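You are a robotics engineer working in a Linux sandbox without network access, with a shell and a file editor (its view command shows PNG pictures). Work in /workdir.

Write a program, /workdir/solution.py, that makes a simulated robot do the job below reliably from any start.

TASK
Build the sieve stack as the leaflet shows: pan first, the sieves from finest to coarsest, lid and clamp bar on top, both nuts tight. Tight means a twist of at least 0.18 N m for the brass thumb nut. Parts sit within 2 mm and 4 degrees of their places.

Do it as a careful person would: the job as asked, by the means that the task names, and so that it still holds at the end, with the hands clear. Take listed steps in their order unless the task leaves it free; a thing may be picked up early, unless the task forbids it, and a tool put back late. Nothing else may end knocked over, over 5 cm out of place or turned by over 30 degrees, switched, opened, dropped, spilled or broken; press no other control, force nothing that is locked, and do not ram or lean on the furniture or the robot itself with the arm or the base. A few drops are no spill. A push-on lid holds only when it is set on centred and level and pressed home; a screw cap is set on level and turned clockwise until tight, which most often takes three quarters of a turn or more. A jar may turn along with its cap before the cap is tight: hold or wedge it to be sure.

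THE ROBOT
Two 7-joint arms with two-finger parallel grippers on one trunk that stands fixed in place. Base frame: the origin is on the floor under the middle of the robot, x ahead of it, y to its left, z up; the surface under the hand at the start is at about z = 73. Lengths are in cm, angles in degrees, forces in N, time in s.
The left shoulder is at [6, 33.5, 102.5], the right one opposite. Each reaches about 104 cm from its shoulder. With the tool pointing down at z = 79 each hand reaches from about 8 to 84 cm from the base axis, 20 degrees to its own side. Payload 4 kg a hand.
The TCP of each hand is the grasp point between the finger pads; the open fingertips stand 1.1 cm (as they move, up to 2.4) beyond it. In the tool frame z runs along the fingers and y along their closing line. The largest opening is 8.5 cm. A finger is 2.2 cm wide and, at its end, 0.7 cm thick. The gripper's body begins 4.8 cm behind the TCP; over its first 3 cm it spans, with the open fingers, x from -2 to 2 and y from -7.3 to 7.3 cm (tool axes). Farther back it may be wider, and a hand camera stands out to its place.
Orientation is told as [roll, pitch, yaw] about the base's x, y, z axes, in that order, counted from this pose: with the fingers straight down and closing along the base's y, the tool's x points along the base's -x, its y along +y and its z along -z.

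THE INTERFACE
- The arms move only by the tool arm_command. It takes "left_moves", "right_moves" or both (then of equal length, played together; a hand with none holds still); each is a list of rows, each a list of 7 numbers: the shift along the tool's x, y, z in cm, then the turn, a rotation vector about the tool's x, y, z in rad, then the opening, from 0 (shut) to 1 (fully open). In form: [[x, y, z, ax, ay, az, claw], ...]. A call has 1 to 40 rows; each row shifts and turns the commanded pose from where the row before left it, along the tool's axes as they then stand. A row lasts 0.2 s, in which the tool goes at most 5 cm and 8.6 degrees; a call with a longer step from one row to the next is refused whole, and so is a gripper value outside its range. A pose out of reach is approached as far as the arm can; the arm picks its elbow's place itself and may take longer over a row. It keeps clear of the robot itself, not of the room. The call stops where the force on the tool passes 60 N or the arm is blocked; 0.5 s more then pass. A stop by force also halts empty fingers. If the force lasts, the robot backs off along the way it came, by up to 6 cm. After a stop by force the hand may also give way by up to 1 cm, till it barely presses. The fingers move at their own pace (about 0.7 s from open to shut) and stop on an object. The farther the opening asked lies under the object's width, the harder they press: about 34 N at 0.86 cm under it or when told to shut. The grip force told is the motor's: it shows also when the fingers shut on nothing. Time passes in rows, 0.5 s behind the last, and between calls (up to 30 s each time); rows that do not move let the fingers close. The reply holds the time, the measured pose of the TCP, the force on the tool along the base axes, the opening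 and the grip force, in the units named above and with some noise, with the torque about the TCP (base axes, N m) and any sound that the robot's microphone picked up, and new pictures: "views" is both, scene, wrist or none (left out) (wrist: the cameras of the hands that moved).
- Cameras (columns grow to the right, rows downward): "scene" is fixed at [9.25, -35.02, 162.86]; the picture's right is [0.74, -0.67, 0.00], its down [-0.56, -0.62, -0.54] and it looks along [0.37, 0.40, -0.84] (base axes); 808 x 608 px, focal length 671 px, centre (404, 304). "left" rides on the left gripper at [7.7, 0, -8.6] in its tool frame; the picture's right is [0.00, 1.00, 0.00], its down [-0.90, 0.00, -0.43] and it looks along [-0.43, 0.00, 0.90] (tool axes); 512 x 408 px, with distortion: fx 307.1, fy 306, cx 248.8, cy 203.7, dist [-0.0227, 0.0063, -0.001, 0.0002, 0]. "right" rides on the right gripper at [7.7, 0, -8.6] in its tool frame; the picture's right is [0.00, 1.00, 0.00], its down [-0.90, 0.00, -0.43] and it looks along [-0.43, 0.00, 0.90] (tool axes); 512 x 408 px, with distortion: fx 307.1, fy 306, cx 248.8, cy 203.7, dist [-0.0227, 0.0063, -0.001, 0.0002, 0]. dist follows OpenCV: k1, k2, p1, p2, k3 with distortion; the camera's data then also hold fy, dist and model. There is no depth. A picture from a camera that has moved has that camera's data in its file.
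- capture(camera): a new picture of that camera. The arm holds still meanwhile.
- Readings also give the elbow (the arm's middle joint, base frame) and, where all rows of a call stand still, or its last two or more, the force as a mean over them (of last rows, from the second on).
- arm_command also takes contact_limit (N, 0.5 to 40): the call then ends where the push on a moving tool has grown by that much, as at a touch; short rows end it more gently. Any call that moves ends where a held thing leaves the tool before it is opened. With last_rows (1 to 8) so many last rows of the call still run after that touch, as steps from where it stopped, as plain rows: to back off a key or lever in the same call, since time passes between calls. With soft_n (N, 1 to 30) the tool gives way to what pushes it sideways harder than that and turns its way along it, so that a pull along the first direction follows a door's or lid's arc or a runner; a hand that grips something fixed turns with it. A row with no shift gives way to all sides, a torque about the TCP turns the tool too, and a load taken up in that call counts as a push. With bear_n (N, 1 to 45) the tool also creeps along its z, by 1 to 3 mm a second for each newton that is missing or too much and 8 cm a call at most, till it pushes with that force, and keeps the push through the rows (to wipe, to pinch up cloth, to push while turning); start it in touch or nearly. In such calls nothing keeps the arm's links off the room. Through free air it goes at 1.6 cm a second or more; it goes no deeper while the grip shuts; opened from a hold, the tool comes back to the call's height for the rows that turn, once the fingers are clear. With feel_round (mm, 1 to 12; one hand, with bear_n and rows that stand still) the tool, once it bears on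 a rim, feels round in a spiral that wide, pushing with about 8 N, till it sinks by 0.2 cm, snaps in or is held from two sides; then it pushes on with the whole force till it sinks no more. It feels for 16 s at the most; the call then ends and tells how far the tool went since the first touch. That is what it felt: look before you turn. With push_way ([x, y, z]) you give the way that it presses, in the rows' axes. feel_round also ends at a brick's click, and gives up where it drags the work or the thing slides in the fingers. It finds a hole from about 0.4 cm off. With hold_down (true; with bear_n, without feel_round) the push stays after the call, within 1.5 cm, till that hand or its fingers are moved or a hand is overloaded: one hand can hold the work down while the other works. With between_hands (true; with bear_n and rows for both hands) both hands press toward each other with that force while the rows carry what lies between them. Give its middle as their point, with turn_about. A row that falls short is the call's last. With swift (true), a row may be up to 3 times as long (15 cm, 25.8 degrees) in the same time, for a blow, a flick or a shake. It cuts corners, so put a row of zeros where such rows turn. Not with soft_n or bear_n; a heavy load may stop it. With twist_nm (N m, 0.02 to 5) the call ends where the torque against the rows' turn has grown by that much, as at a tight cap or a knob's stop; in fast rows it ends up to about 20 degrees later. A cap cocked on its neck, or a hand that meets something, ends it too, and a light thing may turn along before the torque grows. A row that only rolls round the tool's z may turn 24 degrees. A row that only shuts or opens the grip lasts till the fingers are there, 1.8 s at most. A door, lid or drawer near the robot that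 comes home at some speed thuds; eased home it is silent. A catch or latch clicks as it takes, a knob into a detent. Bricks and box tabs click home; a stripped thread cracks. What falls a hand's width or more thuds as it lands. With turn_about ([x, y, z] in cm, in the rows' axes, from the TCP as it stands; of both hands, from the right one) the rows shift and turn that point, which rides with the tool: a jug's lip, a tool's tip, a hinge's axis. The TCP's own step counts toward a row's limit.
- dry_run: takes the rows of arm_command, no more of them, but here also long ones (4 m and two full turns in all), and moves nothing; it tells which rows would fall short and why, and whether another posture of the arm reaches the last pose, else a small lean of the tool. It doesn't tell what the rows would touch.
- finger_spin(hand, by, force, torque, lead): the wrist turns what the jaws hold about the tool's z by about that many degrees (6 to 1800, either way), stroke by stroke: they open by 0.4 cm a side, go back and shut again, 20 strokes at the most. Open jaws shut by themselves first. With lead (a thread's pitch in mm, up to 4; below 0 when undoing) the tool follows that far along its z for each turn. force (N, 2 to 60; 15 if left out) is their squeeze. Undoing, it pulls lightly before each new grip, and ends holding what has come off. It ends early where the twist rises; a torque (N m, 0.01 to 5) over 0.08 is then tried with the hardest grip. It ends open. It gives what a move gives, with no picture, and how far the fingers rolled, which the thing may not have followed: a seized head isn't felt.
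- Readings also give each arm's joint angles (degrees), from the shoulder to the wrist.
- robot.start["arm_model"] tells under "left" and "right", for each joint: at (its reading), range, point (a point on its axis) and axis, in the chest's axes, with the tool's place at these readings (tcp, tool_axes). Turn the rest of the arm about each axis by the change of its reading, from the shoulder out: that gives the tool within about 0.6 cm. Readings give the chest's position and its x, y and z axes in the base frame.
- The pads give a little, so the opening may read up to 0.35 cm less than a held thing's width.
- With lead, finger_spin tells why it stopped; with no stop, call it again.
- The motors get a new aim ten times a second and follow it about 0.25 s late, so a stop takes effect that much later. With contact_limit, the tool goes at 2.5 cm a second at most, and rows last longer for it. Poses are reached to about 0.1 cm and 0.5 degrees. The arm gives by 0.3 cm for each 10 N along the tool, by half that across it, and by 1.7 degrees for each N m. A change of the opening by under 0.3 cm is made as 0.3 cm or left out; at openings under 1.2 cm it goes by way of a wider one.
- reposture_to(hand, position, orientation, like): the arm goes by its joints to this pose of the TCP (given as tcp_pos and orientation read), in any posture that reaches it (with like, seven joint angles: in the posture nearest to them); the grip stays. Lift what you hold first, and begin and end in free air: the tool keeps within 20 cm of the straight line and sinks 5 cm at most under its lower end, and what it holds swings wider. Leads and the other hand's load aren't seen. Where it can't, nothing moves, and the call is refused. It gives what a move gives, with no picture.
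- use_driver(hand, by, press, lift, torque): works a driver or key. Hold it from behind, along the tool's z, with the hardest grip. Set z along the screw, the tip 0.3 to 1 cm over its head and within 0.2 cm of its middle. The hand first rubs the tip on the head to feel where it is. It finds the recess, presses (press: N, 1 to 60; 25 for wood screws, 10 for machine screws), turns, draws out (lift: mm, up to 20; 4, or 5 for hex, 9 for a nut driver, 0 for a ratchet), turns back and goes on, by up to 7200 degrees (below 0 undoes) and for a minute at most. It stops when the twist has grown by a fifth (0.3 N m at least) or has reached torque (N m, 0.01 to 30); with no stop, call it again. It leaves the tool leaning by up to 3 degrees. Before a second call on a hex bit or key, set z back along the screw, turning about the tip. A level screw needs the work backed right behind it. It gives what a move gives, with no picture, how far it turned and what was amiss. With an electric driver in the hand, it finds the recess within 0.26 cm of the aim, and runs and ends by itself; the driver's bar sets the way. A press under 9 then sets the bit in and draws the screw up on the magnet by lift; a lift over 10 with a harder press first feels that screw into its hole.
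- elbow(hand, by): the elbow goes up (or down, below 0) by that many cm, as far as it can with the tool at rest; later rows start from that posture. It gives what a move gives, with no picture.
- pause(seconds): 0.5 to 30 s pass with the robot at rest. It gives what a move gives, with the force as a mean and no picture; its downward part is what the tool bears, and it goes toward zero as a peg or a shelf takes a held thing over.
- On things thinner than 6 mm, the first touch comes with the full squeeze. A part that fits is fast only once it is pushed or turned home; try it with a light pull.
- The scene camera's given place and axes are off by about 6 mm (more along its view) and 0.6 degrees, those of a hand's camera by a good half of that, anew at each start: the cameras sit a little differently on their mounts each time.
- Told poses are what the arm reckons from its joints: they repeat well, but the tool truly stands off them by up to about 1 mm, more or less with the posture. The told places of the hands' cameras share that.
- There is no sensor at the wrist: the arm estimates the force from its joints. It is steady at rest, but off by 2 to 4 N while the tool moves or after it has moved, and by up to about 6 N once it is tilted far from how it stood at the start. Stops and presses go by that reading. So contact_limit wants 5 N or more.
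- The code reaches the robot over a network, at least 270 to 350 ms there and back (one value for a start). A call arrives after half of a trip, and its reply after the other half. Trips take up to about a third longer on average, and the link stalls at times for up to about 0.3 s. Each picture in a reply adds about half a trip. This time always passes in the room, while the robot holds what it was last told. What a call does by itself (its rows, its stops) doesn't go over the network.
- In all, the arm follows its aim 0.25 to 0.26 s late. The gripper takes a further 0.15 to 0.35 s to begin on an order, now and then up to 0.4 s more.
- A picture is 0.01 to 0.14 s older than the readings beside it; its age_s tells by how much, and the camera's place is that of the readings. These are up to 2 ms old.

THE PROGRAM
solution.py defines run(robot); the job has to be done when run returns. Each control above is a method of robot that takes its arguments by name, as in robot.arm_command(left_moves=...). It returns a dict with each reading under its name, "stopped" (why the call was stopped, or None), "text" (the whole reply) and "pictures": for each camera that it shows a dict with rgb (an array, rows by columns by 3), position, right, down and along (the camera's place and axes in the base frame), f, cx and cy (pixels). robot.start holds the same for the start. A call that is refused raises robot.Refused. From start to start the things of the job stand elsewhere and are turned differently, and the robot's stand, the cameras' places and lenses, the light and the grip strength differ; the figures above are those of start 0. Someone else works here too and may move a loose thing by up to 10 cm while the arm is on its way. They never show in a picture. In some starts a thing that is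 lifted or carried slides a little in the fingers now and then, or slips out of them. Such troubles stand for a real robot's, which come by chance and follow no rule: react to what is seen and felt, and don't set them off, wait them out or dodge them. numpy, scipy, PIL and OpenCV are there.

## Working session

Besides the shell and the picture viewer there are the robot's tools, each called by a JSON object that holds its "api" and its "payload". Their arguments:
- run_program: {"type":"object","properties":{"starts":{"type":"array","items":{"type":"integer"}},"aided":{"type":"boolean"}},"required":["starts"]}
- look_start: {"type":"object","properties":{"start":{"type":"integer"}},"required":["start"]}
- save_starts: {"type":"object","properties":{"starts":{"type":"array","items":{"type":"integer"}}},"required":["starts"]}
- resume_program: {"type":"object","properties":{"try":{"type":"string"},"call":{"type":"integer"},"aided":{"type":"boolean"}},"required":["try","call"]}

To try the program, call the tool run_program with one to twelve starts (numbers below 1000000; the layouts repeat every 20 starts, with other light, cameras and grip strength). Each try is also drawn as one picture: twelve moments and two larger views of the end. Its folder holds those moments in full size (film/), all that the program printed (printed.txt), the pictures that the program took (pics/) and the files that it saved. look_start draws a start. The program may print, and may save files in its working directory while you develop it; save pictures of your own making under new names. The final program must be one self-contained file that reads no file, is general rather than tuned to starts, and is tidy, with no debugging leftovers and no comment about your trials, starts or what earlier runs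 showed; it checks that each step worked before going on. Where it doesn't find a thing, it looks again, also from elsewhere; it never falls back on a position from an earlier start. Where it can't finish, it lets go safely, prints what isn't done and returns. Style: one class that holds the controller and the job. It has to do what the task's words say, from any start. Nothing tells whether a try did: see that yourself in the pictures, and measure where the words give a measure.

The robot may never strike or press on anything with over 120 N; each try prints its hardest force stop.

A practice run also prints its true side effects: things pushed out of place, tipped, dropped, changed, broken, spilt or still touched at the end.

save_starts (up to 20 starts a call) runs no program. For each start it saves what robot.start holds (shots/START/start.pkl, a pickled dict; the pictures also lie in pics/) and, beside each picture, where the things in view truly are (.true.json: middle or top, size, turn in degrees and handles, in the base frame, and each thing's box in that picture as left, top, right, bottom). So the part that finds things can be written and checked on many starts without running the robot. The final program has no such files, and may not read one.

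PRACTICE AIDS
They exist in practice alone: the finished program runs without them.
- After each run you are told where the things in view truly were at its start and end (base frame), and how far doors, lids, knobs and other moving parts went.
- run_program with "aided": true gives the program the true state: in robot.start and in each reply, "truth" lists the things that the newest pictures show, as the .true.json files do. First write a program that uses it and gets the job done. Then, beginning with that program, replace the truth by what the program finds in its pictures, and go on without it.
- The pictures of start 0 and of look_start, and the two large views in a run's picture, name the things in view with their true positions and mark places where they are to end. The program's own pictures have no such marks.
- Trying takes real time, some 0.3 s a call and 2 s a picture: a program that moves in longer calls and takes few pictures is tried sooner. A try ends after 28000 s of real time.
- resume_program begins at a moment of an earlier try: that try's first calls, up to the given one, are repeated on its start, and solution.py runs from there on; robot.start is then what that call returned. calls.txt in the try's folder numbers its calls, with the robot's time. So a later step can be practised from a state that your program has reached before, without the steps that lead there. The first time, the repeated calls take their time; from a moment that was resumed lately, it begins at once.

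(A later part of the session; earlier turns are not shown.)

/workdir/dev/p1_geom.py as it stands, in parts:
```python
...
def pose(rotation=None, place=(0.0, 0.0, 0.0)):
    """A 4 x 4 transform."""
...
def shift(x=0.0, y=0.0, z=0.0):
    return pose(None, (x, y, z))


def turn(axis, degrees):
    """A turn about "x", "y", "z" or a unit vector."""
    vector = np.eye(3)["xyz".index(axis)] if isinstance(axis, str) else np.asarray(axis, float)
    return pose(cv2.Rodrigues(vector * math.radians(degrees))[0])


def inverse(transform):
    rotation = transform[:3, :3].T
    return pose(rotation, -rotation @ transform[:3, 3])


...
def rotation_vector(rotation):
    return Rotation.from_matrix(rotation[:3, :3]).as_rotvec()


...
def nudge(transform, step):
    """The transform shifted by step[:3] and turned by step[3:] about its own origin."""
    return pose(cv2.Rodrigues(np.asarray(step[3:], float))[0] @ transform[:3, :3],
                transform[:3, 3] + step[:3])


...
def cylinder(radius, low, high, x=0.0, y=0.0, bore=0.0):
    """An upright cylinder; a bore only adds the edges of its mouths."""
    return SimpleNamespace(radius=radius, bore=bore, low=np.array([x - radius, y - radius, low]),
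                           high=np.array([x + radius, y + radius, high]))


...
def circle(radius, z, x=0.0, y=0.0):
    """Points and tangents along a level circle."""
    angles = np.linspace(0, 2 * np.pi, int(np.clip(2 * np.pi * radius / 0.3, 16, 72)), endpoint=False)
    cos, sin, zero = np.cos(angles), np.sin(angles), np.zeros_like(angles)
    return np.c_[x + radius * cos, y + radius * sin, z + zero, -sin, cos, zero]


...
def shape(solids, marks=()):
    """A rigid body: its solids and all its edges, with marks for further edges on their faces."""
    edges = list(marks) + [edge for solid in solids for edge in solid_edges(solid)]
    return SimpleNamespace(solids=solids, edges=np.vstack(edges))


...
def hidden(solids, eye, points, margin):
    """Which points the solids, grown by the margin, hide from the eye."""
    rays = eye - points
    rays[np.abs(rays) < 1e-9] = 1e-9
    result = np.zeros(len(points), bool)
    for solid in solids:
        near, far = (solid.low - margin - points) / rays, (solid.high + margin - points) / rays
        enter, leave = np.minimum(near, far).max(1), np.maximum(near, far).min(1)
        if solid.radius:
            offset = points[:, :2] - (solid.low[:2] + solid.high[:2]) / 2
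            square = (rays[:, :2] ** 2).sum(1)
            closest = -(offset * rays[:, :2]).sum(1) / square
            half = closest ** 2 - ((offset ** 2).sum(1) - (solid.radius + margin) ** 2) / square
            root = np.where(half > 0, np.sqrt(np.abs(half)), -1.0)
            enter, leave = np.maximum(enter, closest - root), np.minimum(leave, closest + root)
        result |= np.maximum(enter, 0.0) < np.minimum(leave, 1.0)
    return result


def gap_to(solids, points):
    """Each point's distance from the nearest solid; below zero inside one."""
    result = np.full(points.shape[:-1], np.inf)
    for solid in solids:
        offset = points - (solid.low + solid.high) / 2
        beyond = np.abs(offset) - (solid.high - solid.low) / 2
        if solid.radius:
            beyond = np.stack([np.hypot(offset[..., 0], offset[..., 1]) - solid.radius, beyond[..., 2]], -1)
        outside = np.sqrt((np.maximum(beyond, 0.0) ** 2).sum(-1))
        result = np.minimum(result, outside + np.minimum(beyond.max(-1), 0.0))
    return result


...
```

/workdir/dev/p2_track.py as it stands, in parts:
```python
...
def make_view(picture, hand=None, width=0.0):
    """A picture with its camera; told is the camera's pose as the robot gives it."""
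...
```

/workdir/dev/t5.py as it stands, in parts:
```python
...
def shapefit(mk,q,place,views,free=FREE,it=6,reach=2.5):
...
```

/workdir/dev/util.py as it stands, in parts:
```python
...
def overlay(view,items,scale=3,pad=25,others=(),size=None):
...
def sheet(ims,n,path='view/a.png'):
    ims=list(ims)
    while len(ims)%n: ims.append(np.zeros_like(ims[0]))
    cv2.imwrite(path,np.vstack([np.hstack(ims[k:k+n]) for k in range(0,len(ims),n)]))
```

View /workdir/start0/pics/000_scene.png

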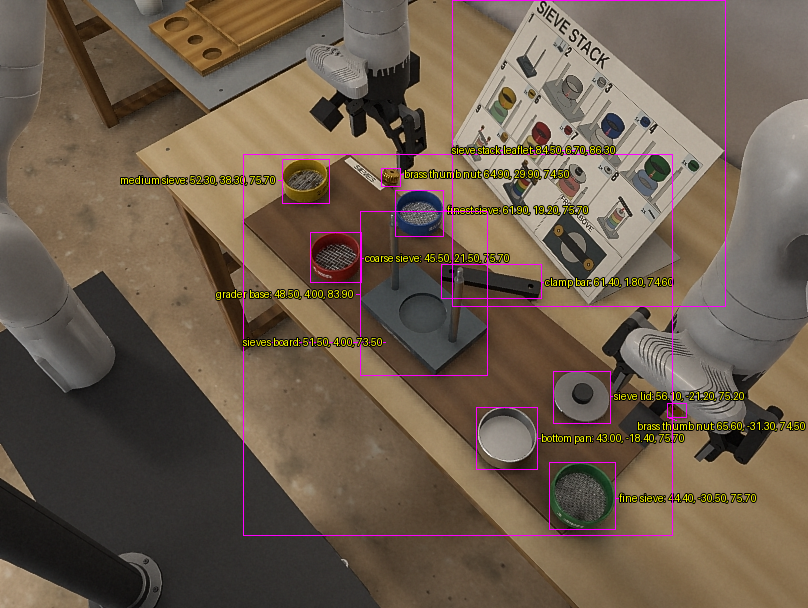

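```bash
cd /workdir && cat dev/t7.py; ls shots/0/pics; python3 -c "
import json,pickle
t=json.load(open('shots/0/pics/000_scene.true.json'))
for x in (t if isinstance(t,list) else t['things']): print(x)
s=pickle.load(open('shots/0/start.pkl','rb'))
for k,v in s.items():
    if k not in('pictures','text'): print(k,v)
print({k:(v if k!='rgb' else v.shape) for k,v in s['pictures']['left'].items()})
"; cat runs/007_start8/printed.txt | tail -20
```

```text
from util import *
from collections import defaultdict
S=defaultdict(list)
def ringpts(r,z): return circle(r,z)[:,:3]
for i in range(20):
    s=pickle.load(open(f'shots/{i}/start.pkl','rb'))
    for c in('left','right','scene'):
        v=make_view(s['pictures'][c],None if c=='scene' else c,8.5)
        th=json.load(open(f'shots/{i}/pics/000_{c}.true.json'))['things']
        la=np.log(v.image+6); F=np.dstack([la[...,0]-la[...,1],la[...,2]-la[...,1],la.mean(2)])
        bd=[t for t in th if t['name']=='sieves board']
        if not bd: continue
        bx,by,_=bd[0]['centre']
        g=np.array([(x,y,73.5) for x in np.arange(bx-14,bx+16,1.) for y in np.arange(by-45,by+45,1.)]); g=g[in_sight(v,g)]
        med=np.median(sample(F,project(v,g)[0][:,None])[:,0],0); k='s' if c=='scene' else 'w'
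        S[k+' median'].append(med)
        def add(n,P,q=None):
            P=P[in_sight(v,P)]
            if len(P)<10: return
            f=sample(F,project(v,P)[0][:,None])[:,0]
            if q: f=f[np.argsort(-np.abs(f[:,:2]-med[:2]).sum(1))[:len(f)//3]]
            if k=='w': S[n].append(np.median(f,0)-med)
        add('table',g[(abs(g[:,0]-bx)>13)|(abs(g[:,1]-by)>38)]); add('board',g[(abs(g[:,0]-bx)<11)&(abs(g[:,1]-by)<35)])
        for t in th:
            C=np.array(t['centre']); n=t['name']
            if n.endswith('sieve'): add(n,C+ringpts(3.7,1.),1)
            if 'pan' in n: add(n,C+ringpts(2,0))
            if 'lid' in n: add(n,C+ringpts(2.9,-.2)); add('knob',C+ringpts(.5,1.2))
            if 'nut' in n: add(n,C+ringpts(.9,.7))
            if 'bar' in n: add(n,C+[0,0,.4]+np.linspace(-5,5,20)[:,None]*[np.cos(np.radians(t['yaw'])),np.sin(np.radians(t['yaw'])),0])
            if 'base' in n: add(n,C*[1,1,0]+ringpts(4.5,76.2))
for n,a in S.items():
    a=np.array(a); print('%-16s'%n,len(a),*[np.percentile(a[:,j],[0,10,50,90,100]).round(2) for j in range(3)])
000_left.json
000_left.png
000_left.true.json
000_right.json
000_right.png
000_right.true.json
000_scene.json
000_scene.png
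000_scene.true.json
{'name': 'bottom pan', 'centre': [43.0, -18.4, 75.7], 'size': [8.0, 8.0, 3.4], 'yaw': 19.0, 'tilt': 0, 'foot_top_z': [74.0, 77.4], 'box': [476, 407, 537, 469]}
{'name': 'finest sieve', 'centre': [61.9, 19.2, 75.7], 'size': [8.0, 8.0, 3.4], 'yaw': 8.0, 'tilt': 0, 'foot_top_z': [74.0, 77.4], 'box': [395, 190, 443, 236]}
{'name': 'fine sieve', 'centre': [44.4, -30.5, 75.7], 'size': [8.0, 8.0, 3.4], 'yaw': 107.0, 'tilt': 0, 'foot_top_z': [74.0, 77.4], 'box': [549, 462, 615, 529]}
{'name': 'medium sieve', 'centre': [52.3, 38.3, 75.7], 'size': [8.0, 8.0, 3.4], 'yaw': -161.0, 'tilt': 0, 'foot_top_z': [74.0, 77.4], 'box': [282, 159, 329, 203]}
{'name': 'coarse sieve', 'centre': [45.5, 21.5, 75.7], 'size': [8.0, 8.0, 3.4], 'yaw': -75.0, 'tilt': 0, 'foot_top_z': [74.0, 77.4], 'box': [310, 232, 361, 282]}
{'name': 'sieve lid', 'centre': [56.1, -21.2, 75.2], 'size': [8.0, 8.0, 2.4], 'yaw': 59.0, 'tilt': 0, 'foot_top_z': [74.0, 76.4], 'box': [553, 371, 610, 423]}
{'name': 'clamp bar', 'centre': [61.4, 1.8, 74.6], 'size': [16.0, 2.6, 1.2], 'yaw': -55.0, 'tilt': 0, 'foot_top_z': [74.0, 75.2], 'box': [441, 264, 541, 298]}
{'name': 'brass thumb nut', 'centre': [64.9, 29.9, 74.5], 'size': [3.1, 3.1, 2.0], 'yaw': 148.0, 'tilt': 23, 'foot_top_z': [72.8, 76.2], 'box': [381, 168, 400, 186]}
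{'name': 'brass thumb nut', 'centre': [65.6, -31.3, 74.5], 'size': [3.1, 3.1, 2.0], 'yaw': 82.0, 'tilt': 91, 'foot_top_z': [72.6, 76.4], 'box': [667, 403, 686, 417]}
{'name': 'grader base', 'centre': [48.5, 4.0, 83.9], 'size': [17.0, 11.0, 19.8], 'yaw': -90.0, 'tilt': 0, 'foot_top_z': [74.0, 93.8], 'box': [360, 211, 487, 375]}
{'name': 'sieves board', 'centre': [51.5, 4.0, 73.5], 'size': [72.0, 24.0, 1.0], 'yaw': -90.0, 'tilt': 0, 'foot_top_z': [73.0, 74.0], 'box': [243, 154, 672, 535]}
{'name': 'sieve stack leaflet', 'centre': [84.5, 6.7, 86.3], 'size': [42.0, 19.3, 26.5], 'yaw': -103.0, 'tilt': 0, 'foot_top_z': [73.0, 99.5], 'box': [452, 0, 725, 306]}
stopped None
time_s 0.0
left_tcp_pos [51.82, 16.38, 99.84]
left_orientation [0.0, 0.0, 0.0]
left_force [0.0, 0.0, 0.0]
left_wrist_torque [0.0, 0.0, 0.0]
left_width 8.51
left_grip_force 0.2
left_joint angles [-3.3, 31.6, -38.7, 79.9, 19.8, 75.3, 143.7]
left_elbow [27.6, 34.9, 138.5]
right_tcp_pos [43.62, -32.28, 106.02]
right_orientation [0.0, 0.0, 0.3]
right_force [0.0, 0.0, 0.0]
right_wrist_torque [0.0, 0.0, 0.0]
right_width 8.51
right_grip_force 0.1
right_joint angles [-52.3, 36.5, -92.1, 91.8, 36.5, 89.8, 139.7]
right_elbow [20.11, -53.1, 136.7]
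chest position [0.01, 0.01, 102.47]
chest axes [[1.0, 0.0004, 0.0], [-0.0004, 1.0, 0.0], [0.0, 0.0, 1.0]]
arm_model {'left': {'at': [-3.25, 31.59, -38.74, 79.89, 19.83, 75.33, 143.69], 'range': [[-175.0, 175.0], [-126.0, 126.0], [-175.0, 175.0], [2.0, 145.0], [-175.0, 175.0], [-117.0, 117.0], [-175.0, 175.0]], 'point': [[6.0, 33.0, -12.84], [5.97, 33.54, 0.0], [16.94, 34.8, 17.92], [27.63, 34.91, 36.05], [43.57, 22.46, 30.99], [51.82, 16.38, 28.31], [51.82, 16.36, 11.57]], 'axis': [[0.0, 0.0, -1.0], [-0.0568, 0.9984, 0.0], [0.523, 0.0297, 0.8518], [0.4879, 0.809, -0.3278], [0.7798, -0.5727, -0.2528], [0.592, 0.8059, 0.0005], [0.0007, 0.0001, -1.0]], 'slides': [False, False, False, False, False, False, False], 'tcp': [51.83, 16.37, -2.64], 'tool_axes': [[-1.0, -0.0002, -0.0007], [-0.0002, 1.0, 0.0001], [0.0007, 0.0001, -1.0]]}, 'right': {'at': [-52.27, 36.49, -92.12, 91.82, 36.52, 89.79, 139.75], 'range': [[-175.0, 175.0], [-126.0, 126.0], [-175.0, 175.0], [2.0, 145.0], [-175.0, 175.0], [-117.0, 117.0], [-175.0, 175.0]], 'point': [[6.0, -33.0, -12.84], [5.58, -33.33, 0.0], [12.73, -43.61, 16.91], [20.05, -53.12, 34.21], [35.56, -39.19, 34.51], [43.6, -32.29, 34.48], [43.61, -32.29, 17.73]], 'axis': [[0.0, 0.0, 1.0], [0.7909, 0.6119, 0.0], [-0.3639, 0.4703, -0.804], [-0.5209, 0.6128, 0.5942], [-0.7602, -0.6496, 0.0035], [-0.6496, 0.7602, -0.0011], [-0.0008, 0.0008, 1.0]], 'slides': [False, False, False, False, False, False, False], 'tcp': [43.62, -32.3, 3.53], 'tool_axes': [[-1.0, -0.0045, -0.0008], [-0.0045, 1.0, -0.0008], [0.0008, -0.0008, -1.0]]}}
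{'position': array([ 44.15,  16.43, 108.39]), 'right': array([1.0e-04, 1.0e+00, 1.3e-03]), 'down': array([ 9.026e-01, -6.000e-04,  4.306e-01]), 'along': array([ 0.4306,  0.0012, -0.9026]), 'f': 307.1, 'cx': 248.8, 'cy': 203.7, 'fy': 306.0, 'dist': array([-0.0227,  0.0063, -0.001 ,  0.0002,  0.    ]), 'model': 'radial', 'age_s': 0.019, 'rgb': (408, 512, 3)}
time_s: 955.4
left_tcp_pos: [38.06, 37.99, 99.99]
left_orientation: [-0.1, -0.2, 100.1]
left_force: [-0.2, 0.0, -0.3]
left_wrist_torque: [0.16, 0.01, -0.04]
left_width: 5.0
left_grip_force: 0.1
left_joint angles: [-27.6, 6.3, -20.7, 109.3, 2.7, 64.6, 85.8]
left_elbow: [9.6, 35.61, 144.28]
right_tcp_pos: [53.51, -2.31, 95.64]
right_orientation: [0.2, 0.3, 39.2]
right_force: [-2.9, 0.5, 1.3]
right_wrist_torque: [0.11, -0.04, 0.38]
right_width: 3.04
right_grip_force: 30.1
right_joint angles: [48.4, 41.0, 31.5, 67.6, -20.7, 77.1, -159.4]
right_elbow: [25.01, -12.61, 134.0]
right joints allow a turn about the tool's z of: [30.0, -360.0]
chest position: [-0.01, 0.01, 102.48]
chest axes: [[1.0, 0.0, 0.0001], [0.0, 1.0, 0.0], [-0.0001, 0.0, 1.0]]
```

```bash
cd /workdir && cat > /tmp/a.py <<'E'
import sys; sys.path.insert(0,'dev')
from util import *
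for r in ('002','004','005','006'):
    log=pickle.load(open(f'runs/{r}_start8/log.pkl','rb'))
    print(r,[(i,t,list(s['pictures'])) for i,(t,s) in enumerate(log)])
for i in range(20):
    s=pickle.load(open(f'shots/{i}/start.pkl','rb'))
    th=json.load(open(f'shots/{i}/pics/000_scene.true.json'))['things']
    b=[t for t in th if 'base' in t['name']]; l=[t for t in th if 'leaf' in t['name']]
    print(i,s['left_tcp_pos'],s['left_orientation'],s['left_joint angles'][6],s['right_tcp_pos'],s['right_orientation'],s['right_joint angles'][6],s['right_elbow'],b and b[0]['centre'],l and (l[0]['centre'],l[0]['yaw']))
E
python3 /tmp/a.py
```

```text
002 [(0, None, ['right']), (1, 'nut', ['right']), (2, 'nut', ['right']), (3, 'nut', ['right']), (4, 'pan', ['right']), (5, 'pan', ['right']), (6, 'pan', ['right']), (7, 'lid', ['right']), (8, 'lid', ['right']), (9, 'lid', ['right']), (10, 'base', ['left']), (11, 'post', ['left']), (12, 'post', ['left']), (13, 'post', ['left']), (14, 'nut', ['left']), (15, 'nut', ['left']), (16, 'nut', ['left']), (17, 'red', ['left']), (18, 'red', ['left']), (19, 'red', ['left'])]
004 [(0, 'held', ['right']), (1, 'hover', ['right']), (2, 'pushed', ['right']), (3, None, ['scene']), (4, 'pushed', ['right']), (5, None, ['scene']), (6, 'pushed', ['right']), (7, None, ['scene']), (8, 'pushed', ['right']), (9, None, ['scene']), (10, 'pushed', ['right']), (11, None, ['scene']), (12, 'pushed', ['right']), (13, None, ['scene']), (14, 'released', ['right']), (15, None, ['scene']), (16, 'held', ['left']), (17, 'hover', ['left']), (18, 'pushed', ['left']), (19, None, ['scene']), (20, 'pushed', ['left']), (21, None, ['scene']), (22, 'pushed', ['left']), (23, None, ['scene']), (24, 'pushed', ['left']), (25, None, ['scene']), (26, 'pushed', ['left']), (27, None, ['scene']),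 (28, 'pushed', ['left']), (29, None, ['scene']), (30, 'released', ['left']), (31, None, ['scene']), (32, 'held', ['right']), (33, 'hover', ['right']), (34, 'pushed', ['right']), (35, None, ['scene']), (36, 'released', ['right']), (37, None, ['scene']), (38, 'held', ['left']), (39, 'hover', ['left']), (40, 'pushed', ['left']), (41, None, ['scene']), (42, 'released', ['left']), (43, None, ['scene']), (44, 'held', ['left']), (45, 'hover', ['left']), (46, 'pushed', ['left']), (47, None, ['scene']), (48, 'released', ['left']), (49, None, ['scene']), (50, 'held', ['right']), (51, 'hover', ['right']), (52, 'pushed', ['right']), (53, 'released', ['right']), (54, None, ['scene'])]
005 [(0, None, ['scene']), (1, None, ['right']), (2, 'held', ['right']), (3, 'hover', ['right']), (4, 'pushed', ['right']), (5, 'released', ['right']), (6, None, ['scene']), (7, 'pre', ['left']), (8, 'held', ['left']), (9, 'hover', ['left']), (10, 'pushed', ['left']), (11, None, ['scene']), (12, 'pushed', ['left']), (13, None, ['scene']), (14, 'pushed', ['left']), (15, None, ['scene']), (16, 'pushed', ['left']), (17, None, ['scene']), (18, 'pushed', ['left']), (19, None, ['scene']), (20, 'pushed', ['left']), (21, None, ['scene']), (22, 'released', ['left']), (23, None, ['scene'])]
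006 [(0, 'pre', ['left']), (1, 'at', ['left']), (2, 'held', ['left']), (3, 'hover', ['left']), (4, 'pushed', ['left']), (5, None, ['scene']), (6, 'pushed', ['left']), (7, None, ['scene']), (8, 'pushed', ['left']), (9, None, ['scene']), (10, 'pushed', ['left']), (11, None, ['scene']), (12, 'pushed', ['left']), (13, None, ['scene']), (14, None, ['scene']), (15, None, ['scene']), (16, None, ['scene']), (17, 'spun', ['left']), (18, None, ['scene']), (19, None, ['scene']), (20, None, ['scene']), (21, 'spun', ['left']), (22, 'released', ['left']), (23, 'pre', ['right']), (24, 'at', ['right']), (25, 'held', ['right']), (26, 'hover', ['right']), (27, 'pushed', ['right']), (28, None, ['scene']), (29, None, ['scene']), (30, None, ['scene']), (31, None, ['scene']), (32, 'spun', ['right']), (33, 'released', ['right'])]
0 [51.82, 16.38, 99.84] [0.0, 0.0, 0.0] 143.7 [43.62, -32.28, 106.02] [0.0, 0.0, 0.3] 139.7 [20.11, -53.1, 136.7] [48.5, 4.0, 83.9] ([84.5, 6.7, 86.3], -103.0)
1 [45.37, 7.39, 108.24] [0.0, 0.0, 0.0] 140.8 [47.7, -40.09, 109.08] [0.0, -0.2, -0.1] -151.3 [19.79, -25.49, 141.51] [43.5, -1.0, 83.9] ([76.7, -5.2, 86.3], -83.0)
2 [41.51, 19.84, 108.42] [0.0, 0.0, 0.1] 154.2 [42.49, -17.55, 106.46] [0.0, 0.1, 0.2] 144.6 [17.69, -36.1, 142.8] [53.5, 14.0, 83.9] []
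3 [44.42, 11.92, 103.77] [0.0, 0.0, 0.0] 139.7 [40.59, -21.61, 109.64] [0.0, -0.1, -0.1] 132.1 [19.89, -45.39, 140.21] [58.5, -1.0, 83.9] []
4 [43.49, 14.85, 104.9] [0.0, 0.0, 0.0] 143.0 [46.57, -28.07, 106.23] [-0.1, -0.1, -0.2] 139.8 [22.79, -48.71, 137.79] [53.5, 4.0, 83.9] []
5 [37.32, 5.04, 103.2] [0.0, 0.0, 0.1] 135.3 [45.03, -30.39, 109.67] [0.0, 0.0, 0.1] 146.2 [19.31, -48.4, 139.4] [38.5, 4.0, 83.9] ([71.0, 2.6, 86.3], -89.0)
6 [42.16, 18.38, 106.65] [0.0, 0.0, 0.0] 149.4 [48.0, -25.54, 100.88] [0.0, 0.0, 0.0] 139.1 [25.0, -46.21, 137.61] [48.5, 9.0, 83.9] []
7 [51.22, 18.12, 101.82] [-0.1, -0.1, 0.0] 142.8 [50.98, -18.83, 104.01] [0.0, -0.1, 0.0] 143.0 [26.41, -38.11, 138.89] [48.5, 9.0, 83.9] ([86.2, 7.9, 86.3], -88.0)
8 [43.97, 13.49, 109.62] [0.0, -0.1, 0.0] 140.2 [45.51, -29.75, 102.92] [0.1, -0.1, 0.0] 135.3 [23.5, -52.21, 135.6] [53.5, 4.0, 83.9] []
9 [50.81, 19.32, 102.2] [0.0, 0.0, 0.1] 142.9 [50.56, -19.84, 102.51] [0.0, 0.0, 0.1] 142.6 [26.38, -39.2, 138.8] [58.5, 9.0, 83.9] []
10 [44.86, 10.03, 107.48] [0.0, 0.0, 0.0] 142.1 [52.96, -33.6, 101.33] [0.1, -0.1, 0.1] 150.1 [26.09, -49.8, 135.52] [43.5, -1.0, 83.9] ([78.3, 0.2, 86.3], -96.0)
11 [37.45, 3.75, 104.76] [-0.1, 0.0, 0.0] 129.4 [46.77, -41.82, 107.08] [-0.1, -0.2, 0.1] -149.8 [19.39, -26.69, 141.9] [58.5, -6.0, 83.9] []
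12 [43.66, 14.52, 110.08] [0.0, 0.0, 0.0] 145.1 [41.38, -20.06, 108.73] [0.1, 0.0, 0.0] 138.2 [18.4, -41.38, 141.81] [58.5, 4.0, 83.9] []
13 [43.69, 14.13, 109.79] [-0.1, 0.0, 0.0] 141.0 [45.27, -30.06, 107.88] [0.0, -0.1, 0.0] 142.9 [20.51, -49.51, 138.4] [43.5, 4.0, 83.9] []
14 [47.27, 26.79, 103.5] [0.0, 0.0, 0.0] 164.0 [44.58, -11.19, 108.21] [0.0, 0.0, 0.0] 142.5 [20.2, -30.81, 142.0] [58.5, 14.0, 83.9] []
15 [49.88, 21.77, 101.17] [0.0, -0.1, 0.1] 143.5 [51.35, -17.82, 104.1] [0.0, 0.0, 0.0] 143.8 [26.5, -36.81, 139.0] [58.5, 9.0, 83.9] []
16 [54.91, 37.4, 99.85] [0.0, 0.0, 0.0] -150.0 [45.18, -8.71, 106.27] [0.1, -0.1, 0.1] 142.7 [20.79, -28.2, 141.58] [38.5, 14.0, 83.9] ([76.1, 9.2, 86.3], -79.0)
17 [43.73, 14.21, 107.33] [0.0, 0.0, 0.0] 140.1 [52.61, -34.11, 101.05] [0.0, -0.1, 0.0] 150.1 [25.8, -50.09, 135.5] [43.5, 4.0, 83.9] ([78.1, 2.9, 86.3], -104.0)
18 [45.42, 6.99, 104.04] [0.0, 0.0, 0.0] 140.0 [42.86, -33.51, 109.95] [0.0, -0.1, -0.1] 139.5 [19.52, -54.1, 136.31] [53.5, -6.0, 83.9] []
19 [37.56, -2.09, 109.08] [0.0, 0.0, 0.0] 131.7 [45.59, -43.02, 104.77] [0.0, 0.0, 0.0] -144.7 [20.01, -25.61, 141.51] [43.5, -6.0, 83.9] []
```

```bash
cd /workdir && cat > /tmp/a.py <<'E'
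import sys; sys.path.insert(0,'dev')
from util import *
ims=[]
for r,ii in (('004',(0,1,17,45,51)),('005',(7,9)),('006',(0,3))):
    log=pickle.load(open(f'runs/{r}_start8/log.pkl','rb'))
    for i in ii: ims.append(list(log[i][1]['pictures'].values())[0]['rgb'][...,::-1])
sheet(ims,3)
E
python3 /tmp/a.py
```

```text
(no output)
```

View /workdir/view/a.png

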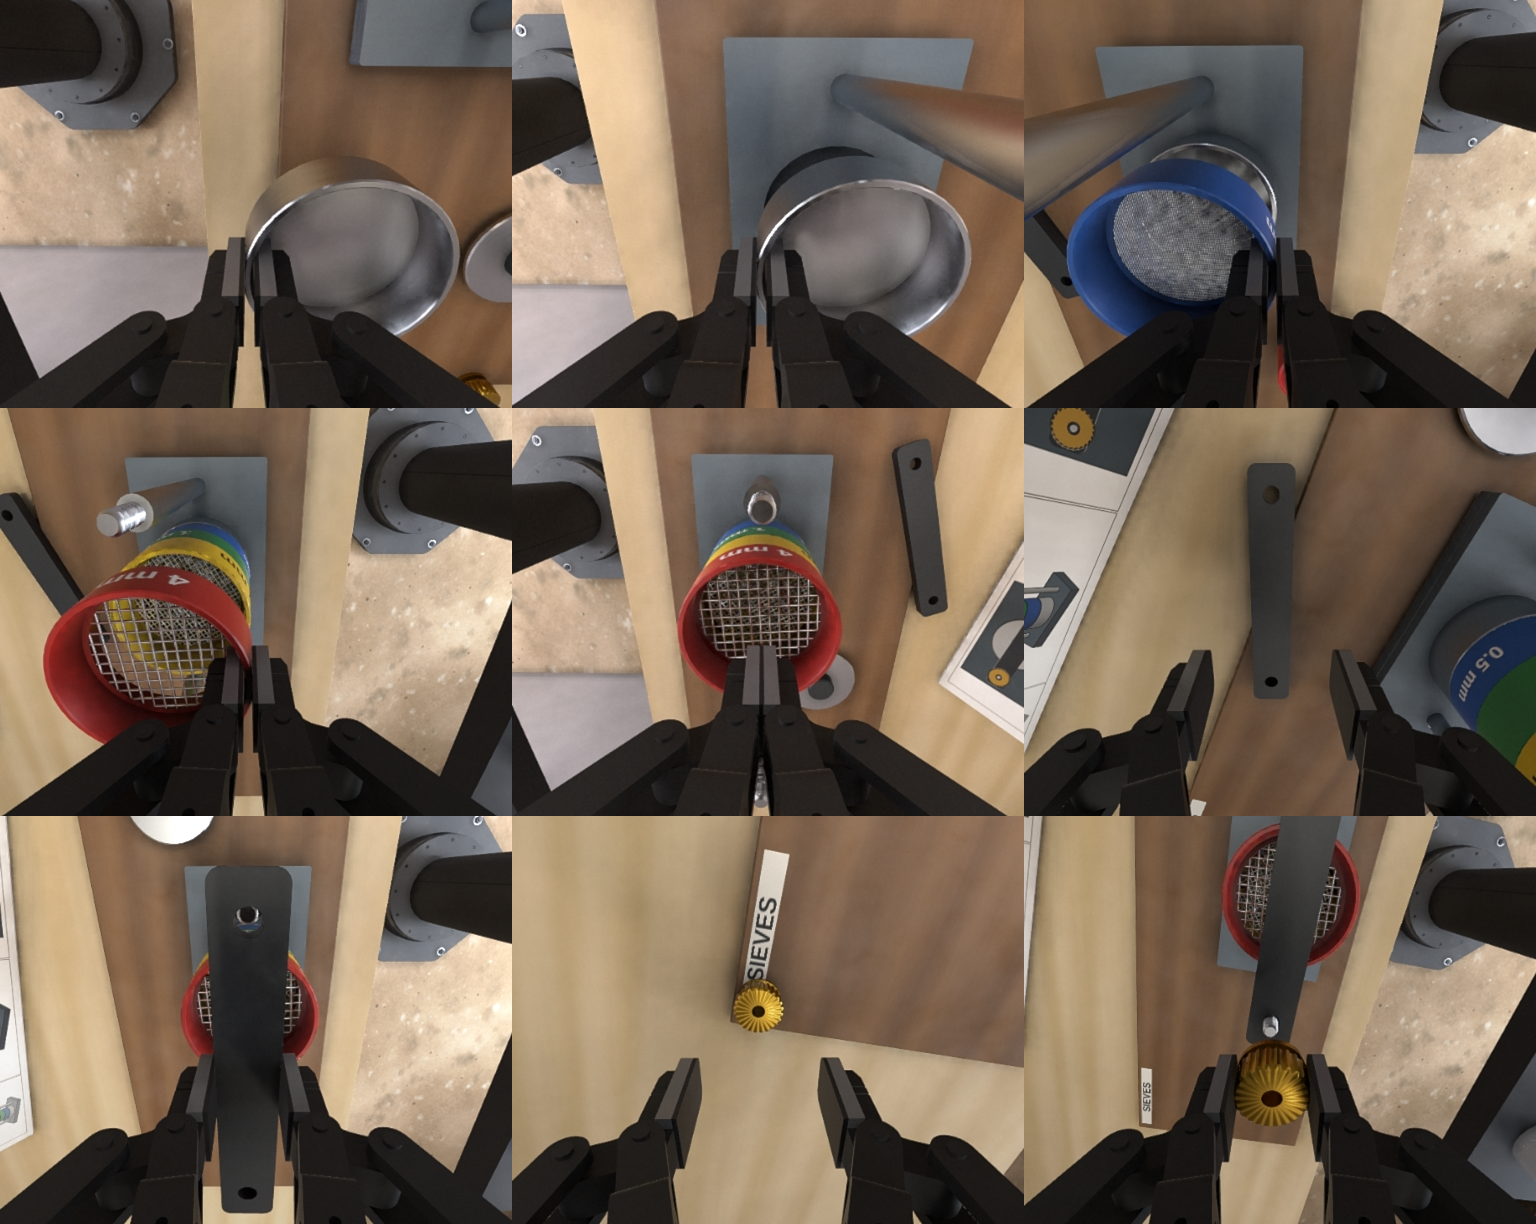

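```bash
cd /workdir && python3 - <<'E'
import re
s=open('dev/p1_geom.py').read()
s=s.replace('"""An upright cylinder; a bore only adds the edges of its mouths."""','"""An upright cylinder, or with a bore a tube."""')
s=s.replace('''        result |= np.maximum(enter, 0.0) < np.minimum(leave, 1.0)
    return result
''','''        enter, leave = np.maximum(enter, 0.0), np.minimum(leave, 1.0)
        blocked = enter < leave
        if solid.bore:
            widest = np.maximum(*(((offset + end[:, None] * rays[:, :2]) ** 2).sum(1) for end in (enter, leave)))
            blocked &= widest > (solid.bore - margin) ** 2
        result |= blocked
    return result
''')
s=s.replace('''            beyond = np.stack([np.hypot(offset[..., 0], offset[..., 1]) - solid.radius, beyond[..., 2]], -1)
''','''            radius = np.hypot(offset[..., 0], offset[..., 1])
            radial = np.maximum(radius - solid.radius, solid.bore - radius if solid.bore else -np.inf)
            beyond = np.stack([radial, beyond[..., 2]], -1)
''')
open('dev/p1_geom.py','w').write(s)
E
cat > /tmp/a.py <<'E'
import sys; sys.path.insert(0,'dev')
from util import *
from t5 import shapefit
err=pickle.load(open('dev/err8.pkl','rb'))
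log=pickle.load(open('runs/004_start8/log.pkl','rb'))
def V(s):
    h=list(s['pictures'])[0]; v=make_view(s['pictures'][h],h,s.get(h+'_width',8.5)); v.camera=v.told@err[h]; return v
def mk(q): return shape([cylinder(q[0],q[2],3.4,bore=q[1]),cylinder(3.6,0,q[2])],[circle(q[3],q[4])])
ims=[]
for i,sg in ((0,1),(1,1),(16,-1),(17,-1),(32,1),(33,1),(38,-1),(39,-1),(44,-1),(45,-1)):
    v=V(log[i][1]); q=[3.96,3.725,.7,3.4,.75]
    p0=v.tool@shift(0,sg*3.8,4.2)@turn('x',180)
    best=max((fit(mk(q),nudge(p0,np.r_[np.random.randn(3)*.2,np.random.randn(3)*.04]),[v]) for k in range(12)),key=lambda r:r[1])
    g=inverse(v.tool)@best[0]; print(i,log[i][1][v.hand+'_width'],g[:3,3],np.degrees(g[:2,2]),round(best[1],2))
    if i%2==0 or i==1: ims.append(overlay(v,[(mk(q),best[0])],size=(520,520)))
sheet(ims,3)
E
python3 /tmp/a.py
```

```text
0 0.43 [0.189 3.739 4.179] [-0.668  0.778] 0.47
1 0.43 [0.173 3.794 4.233] [-0.104 -0.631] 0.46
16 0.43 [ 0.134 -3.734  4.1  ] [ 0.087 -1.231] 0.48
17 0.43 [ 0.15  -3.765  4.1  ] [-0.445 -0.671] 0.51
32 0.43 [0.1   3.751 4.138] [ 0.427 -0.652] 0.47
33 0.43 [0.121 3.708 4.212] [-0.572  0.996] 0.48
38 0.4 [ 0.144 -3.736  4.133] [-0.503 -1.003] 0.56
39 0.4 [ 0.147 -3.724  4.135] [-0.37  -1.201] 0.56
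44 0.43 [ 0.151 -3.711  4.089] [ 0.015 -1.574] 0.51
45 0.43 [ 0.162 -3.795  4.16 ] [-0.481 -0.364] 0.48
```

View /workdir/view/a.png

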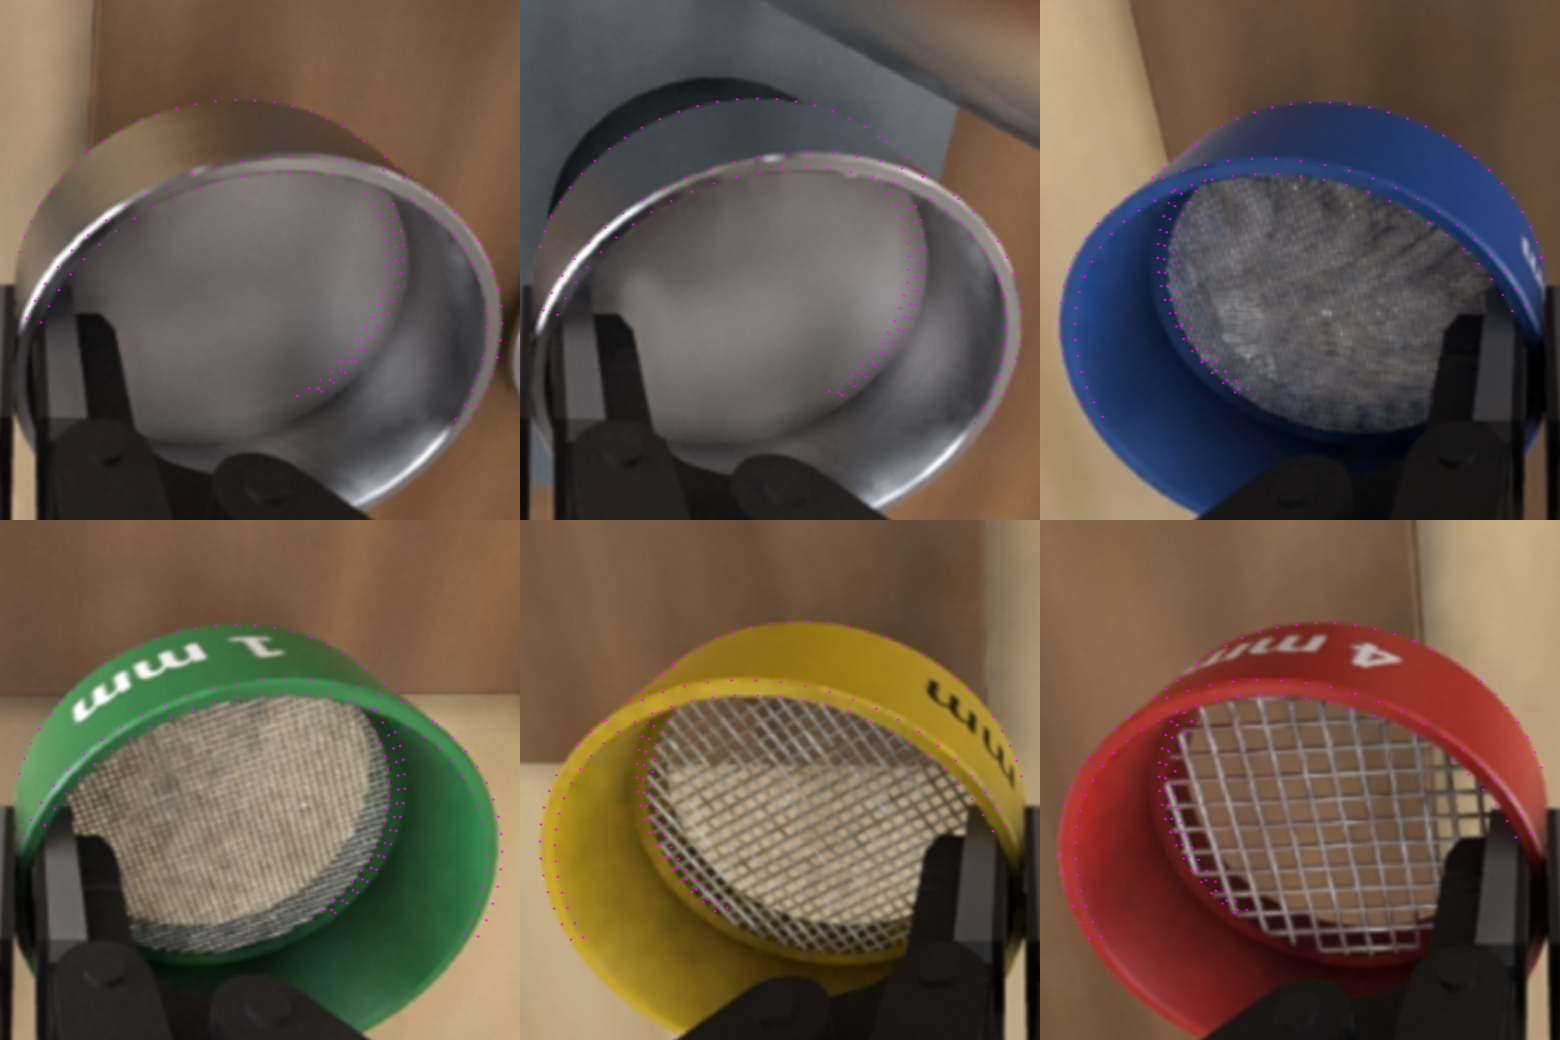

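```bash
cd /workdir && cat > /tmp/a.py <<'E'
import sys; sys.path.insert(0,'dev')
from util import *
from t5 import shapefit
err=pickle.load(open('dev/err8.pkl','rb'))
log=pickle.load(open('runs/004_start8/log.pkl','rb'))
def V(s):
    h=list(s['pictures'])[0]; v=make_view(s['pictures'][h],h,s.get(h+'_width',8.5)); v.camera=v.told@err[h]; return v
def mk(q):
    b=shape([cylinder(3.96,.7,3.4,bore=3.725),cylinder(3.6,0,.7)])
    b.edges=np.vstack([circle(3.96,3.4),circle(q[0],3.4),circle(q[1],q[2]),circle(3.7,q[3])]+([circle(3.4,q[4])] if len(q)>4 else [])); return b
for i,sg in ((0,1),(1,1),(16,-1),(17,-1),(32,1),(33,1),(38,-1),(39,-1),(44,-1),(45,-1)):
    v=V(log[i][1]); q=[3.725,3.96,.7,1.0]+([.9] if i>1 else [])
    p0=v.tool@shift(0.15,sg*3.745,4.15)@turn('x',180)
    q,p=shapefit(mk,q,p0,[v],np.r_[300,3000,300,1e6,1e6,1e6],reach=3.5)
    g=inverse(v.tool)@p; print(i,q,g[:3,3],np.degrees(g[:2,2]))
log=pickle.load(open('runs/002_start8/log.pkl','rb'))
th=json.load(open('shots/8/pics/000_scene.true.json'))['things']
for t in th: print(t['name'],t['centre'],t['tilt'])
sheet([list(log[i][1]['pictures'].values())[0]['rgb'][...,::-1] for i in (1,2,3,7,8,9,14,15,16)],3)
E
python3 /tmp/a.py
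```

```text
0 [3.715 3.962 0.776 0.925] [0.188 3.736 4.163] [0.032 0.004]
1 [3.715 3.958 0.749 0.917] [0.188 3.735 4.171] [0.044 0.018]
16 [3.684 3.966 0.811 0.987 0.934] [ 0.159 -3.754  4.098] [ 0.074 -0.033]
17 [3.693 3.955 0.767 0.964 0.91 ] [ 0.162 -3.747  4.071] [ 0.084 -0.046]
32 [3.684 3.956 0.752 0.965 0.913] [0.115 3.728 4.229] [0.016 0.053]
33 [3.71  3.947 0.694 0.924 0.868] [0.119 3.72  4.192] [0.034 0.054]
38 [3.688 3.963 0.778 0.979 0.853] [ 0.144 -3.754  4.125] [-0.022 -0.026]
39 [3.681 3.971 0.792 0.988 0.797] [ 0.142 -3.752  4.139] [ 0.004 -0.061]
44 [3.686 3.955 0.747 0.964 0.795] [ 0.173 -3.764  4.099] [0.009 0.006]
45 [3.691 3.978 0.804 0.969 0.815] [ 0.168 -3.773  4.138] [-0.023 -0.026]
bottom pan [46.6, -11.7, 75.7] 0
finest sieve [62.0, 25.0, 75.7] 0
fine sieve [50.6, -31.8, 75.7] 0
medium sieve [47.6, 37.5, 75.7] 0
coarse sieve [45.3, 20.6, 75.7] 0
sieve lid [61.9, -16.8, 75.2] 0
clamp bar [68.1, 5.9, 74.6] 0
brass thumb nut [66.8, 37.9, 75.0] 0
brass thumb nut [63.3, -31.6, 75.0] 0
grader base [53.5, 4.0, 83.9] 0
sieves board [56.5, 4.0, 73.5] 0
```

View /workdir/view/a.png

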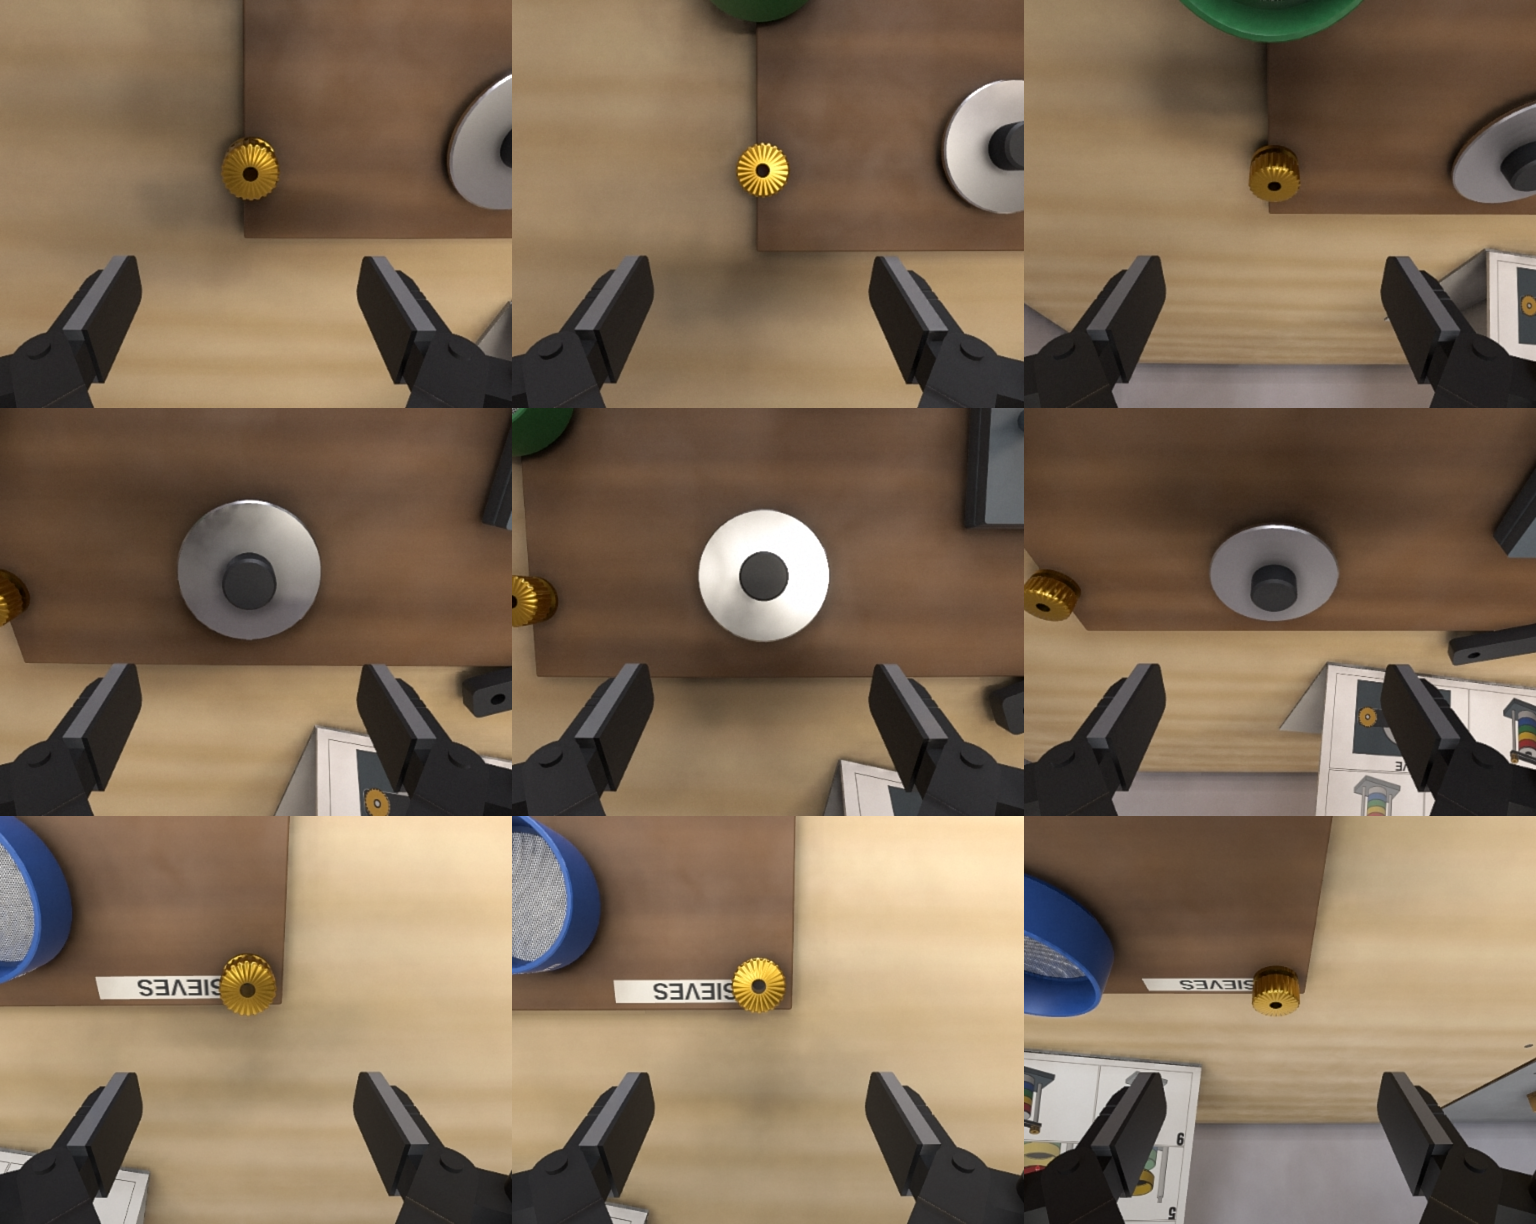

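```bash
cd /workdir && cat > /tmp/a.py <<'E'
import sys; sys.path.insert(0,'dev')
from util import *
def T(s,h): return pose(Rotation.from_euler('xyz',s[h+'_orientation'],degrees=True).as_matrix()@np.diag([-1.,1,-1]),s[h+'_tcp_pos'])
for i in range(20):
    s=pickle.load(open(f'shots/{i}/start.pkl','rb')); o=[]
    for h in('left','right'):
        v=make_view(s['pictures'][h],h,8.5); d=inverse(T(s,h))@v.tool
        o+=[d[:3,3],np.degrees(rotation_vector(d)).round(2), v.focal[0]]
    print(i,*o)
log=pickle.load(open('runs/003_start8/log.pkl','rb'))
for h in('left','right'):
    A=[];b=[];r=[]
    for t,s in log:
        if h in s['pictures'] and h+'_tcp_pos' in s:
            v=make_view(s['pictures'][h],h,8.5); t_=T(s,h); A.append(np.c_[np.eye(3),t_[:3,:3]]); b.append(v.tool[:3,3]-t_[:3,3]); r.append(np.degrees(rotation_vector(v.tool@inverse(t_))))
    A=np.vstack(A); b=np.concatenate(b); x=np.linalg.lstsq(A,b,rcond=None)[0]; print(h,x,(A@x-b).std(),np.mean(r,0),np.std(r,0))
E
python3 /tmp/a.py
```

```text
0 [-0.031  0.061  0.049] [-0.08 -0.    0.  ] 307.1 [-0.13  -0.098 -0.   ] [-0.01 -0.    0.06] 307.1
1 [-0.023  0.044  0.056] [-0.03  0.04  0.  ] 307.1 [-0.137 -0.055  0.015] [-0.01  0.09 -0.04] 307.1
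2 [-0.029 -0.068  0.071] [0.01 0.01 0.08] 307.1 [0.105 0.027 0.004] [-0.01  0.    0.09] 307.1
3 [-0.01  -0.054  0.06 ] [ 0.02  0.   -0.  ] 307.1 [ 0.028  0.089 -0.011] [ 0.04  0.02 -0.06] 307.1
4 [0.024 0.014 0.055] [ 0.02 -0.04 -0.13] 307.1 [-0.011  0.152 -0.01 ] [-0.04 -0.05 -0.13] 307.1
5 [0.03  0.047 0.119] [ 0.05  0.06 -0.  ] 307.1 [-0.145 -0.08   0.014] [ 0.04  0.03 -0.02] 307.1
6 [-0.032  0.033  0.057] [-0.    0.05 -0.17] 307.1 [-0.033 -0.047 -0.033] [-0.03 -0.02 -0.14] 307.1
7 [0.049 0.007 0.069] [-0.08  0.09 -0.  ] 307.1 [-0.052  0.095 -0.032] [-0.06  0.09 -0.04] 307.1
8 [0.011 0.051 0.052] [ 0.06  0.04 -0.07] 307.1 [-0.109 -0.035 -0.008] [ 0.06  0.04 -0.07] 307.1
9 [-0.05   0.043  0.05 ] [-0.06  0.   -0.08] 307.1 [-0.136 -0.075  0.005] [-0.06 -0.04 -0.02] 307.1
10 [-0.041 -0.04   0.088] [0.11 0.06 0.1 ] 307.1 [ 0.15  -0.066  0.01 ] [0.11 0.03 0.06] 307.1
11 [ 0.    -0.019  0.081] [-0.02 -0.06 -0.03] 307.1 [ 0.045  0.12  -0.011] [-0.   -0.03 -0.01] 307.1
12 [0.005 0.034 0.064] [-0.02  0.03 -0.01] 307.1 [-0.115 -0.104 -0.016] [0.05 0.03 0.02] 307.1
13 [-0.063  0.018  0.086] [-0.07  0.04  0.06] 307.1 [ 0.053 -0.133 -0.026] [-0.06  0.05  0.02] 307.1
14 [0.008 0.03  0.038] [-0.07 -0.01  0.01] 307.1 [-0.102  0.036 -0.053] [-0.06  0.05  0.03] 307.1
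15 [-0.028 -0.056  0.074] [ 0.06 -0.02  0.08] 307.1 [ 0.124  0.042 -0.007] [0.01 0.03 0.12] 307.1
16 [-0.067  0.007  0.092] [0.01 0.09 0.01] 307.1 [ 0.042 -0.144 -0.019] [0.03 0.11 0.05] 307.1
17 [-0.005 -0.018  0.046] [-0.01 -0.03  0.08] 307.1 [ 0.06  -0.003 -0.019] [-0.03  0.04  0.06] 307.1
18 [ 0.03  -0.022  0.079] [ 0.03  0.07 -0.01] 307.1 [ 0.081  0.12  -0.009] [-0.03  0.04  0.  ] 307.1
19 [ 0.038 -0.007  0.076] [-0.04  0.12  0.02] 307.1 [-0.046  0.086  0.001] [-0.01  0.16  0.05] 307.1
left [-0.004  0.038 -0.052 -0.018  0.013 -0.006] 0.012053489809575645 [-0.015  0.049  0.083] [0.028 0.023 0.032]
right [ 0.099 -0.063  0.104 -0.01   0.001  0.075] 0.020165116058249007 [-0.009  0.036  0.054] [0.026 0.031 0.028]
```

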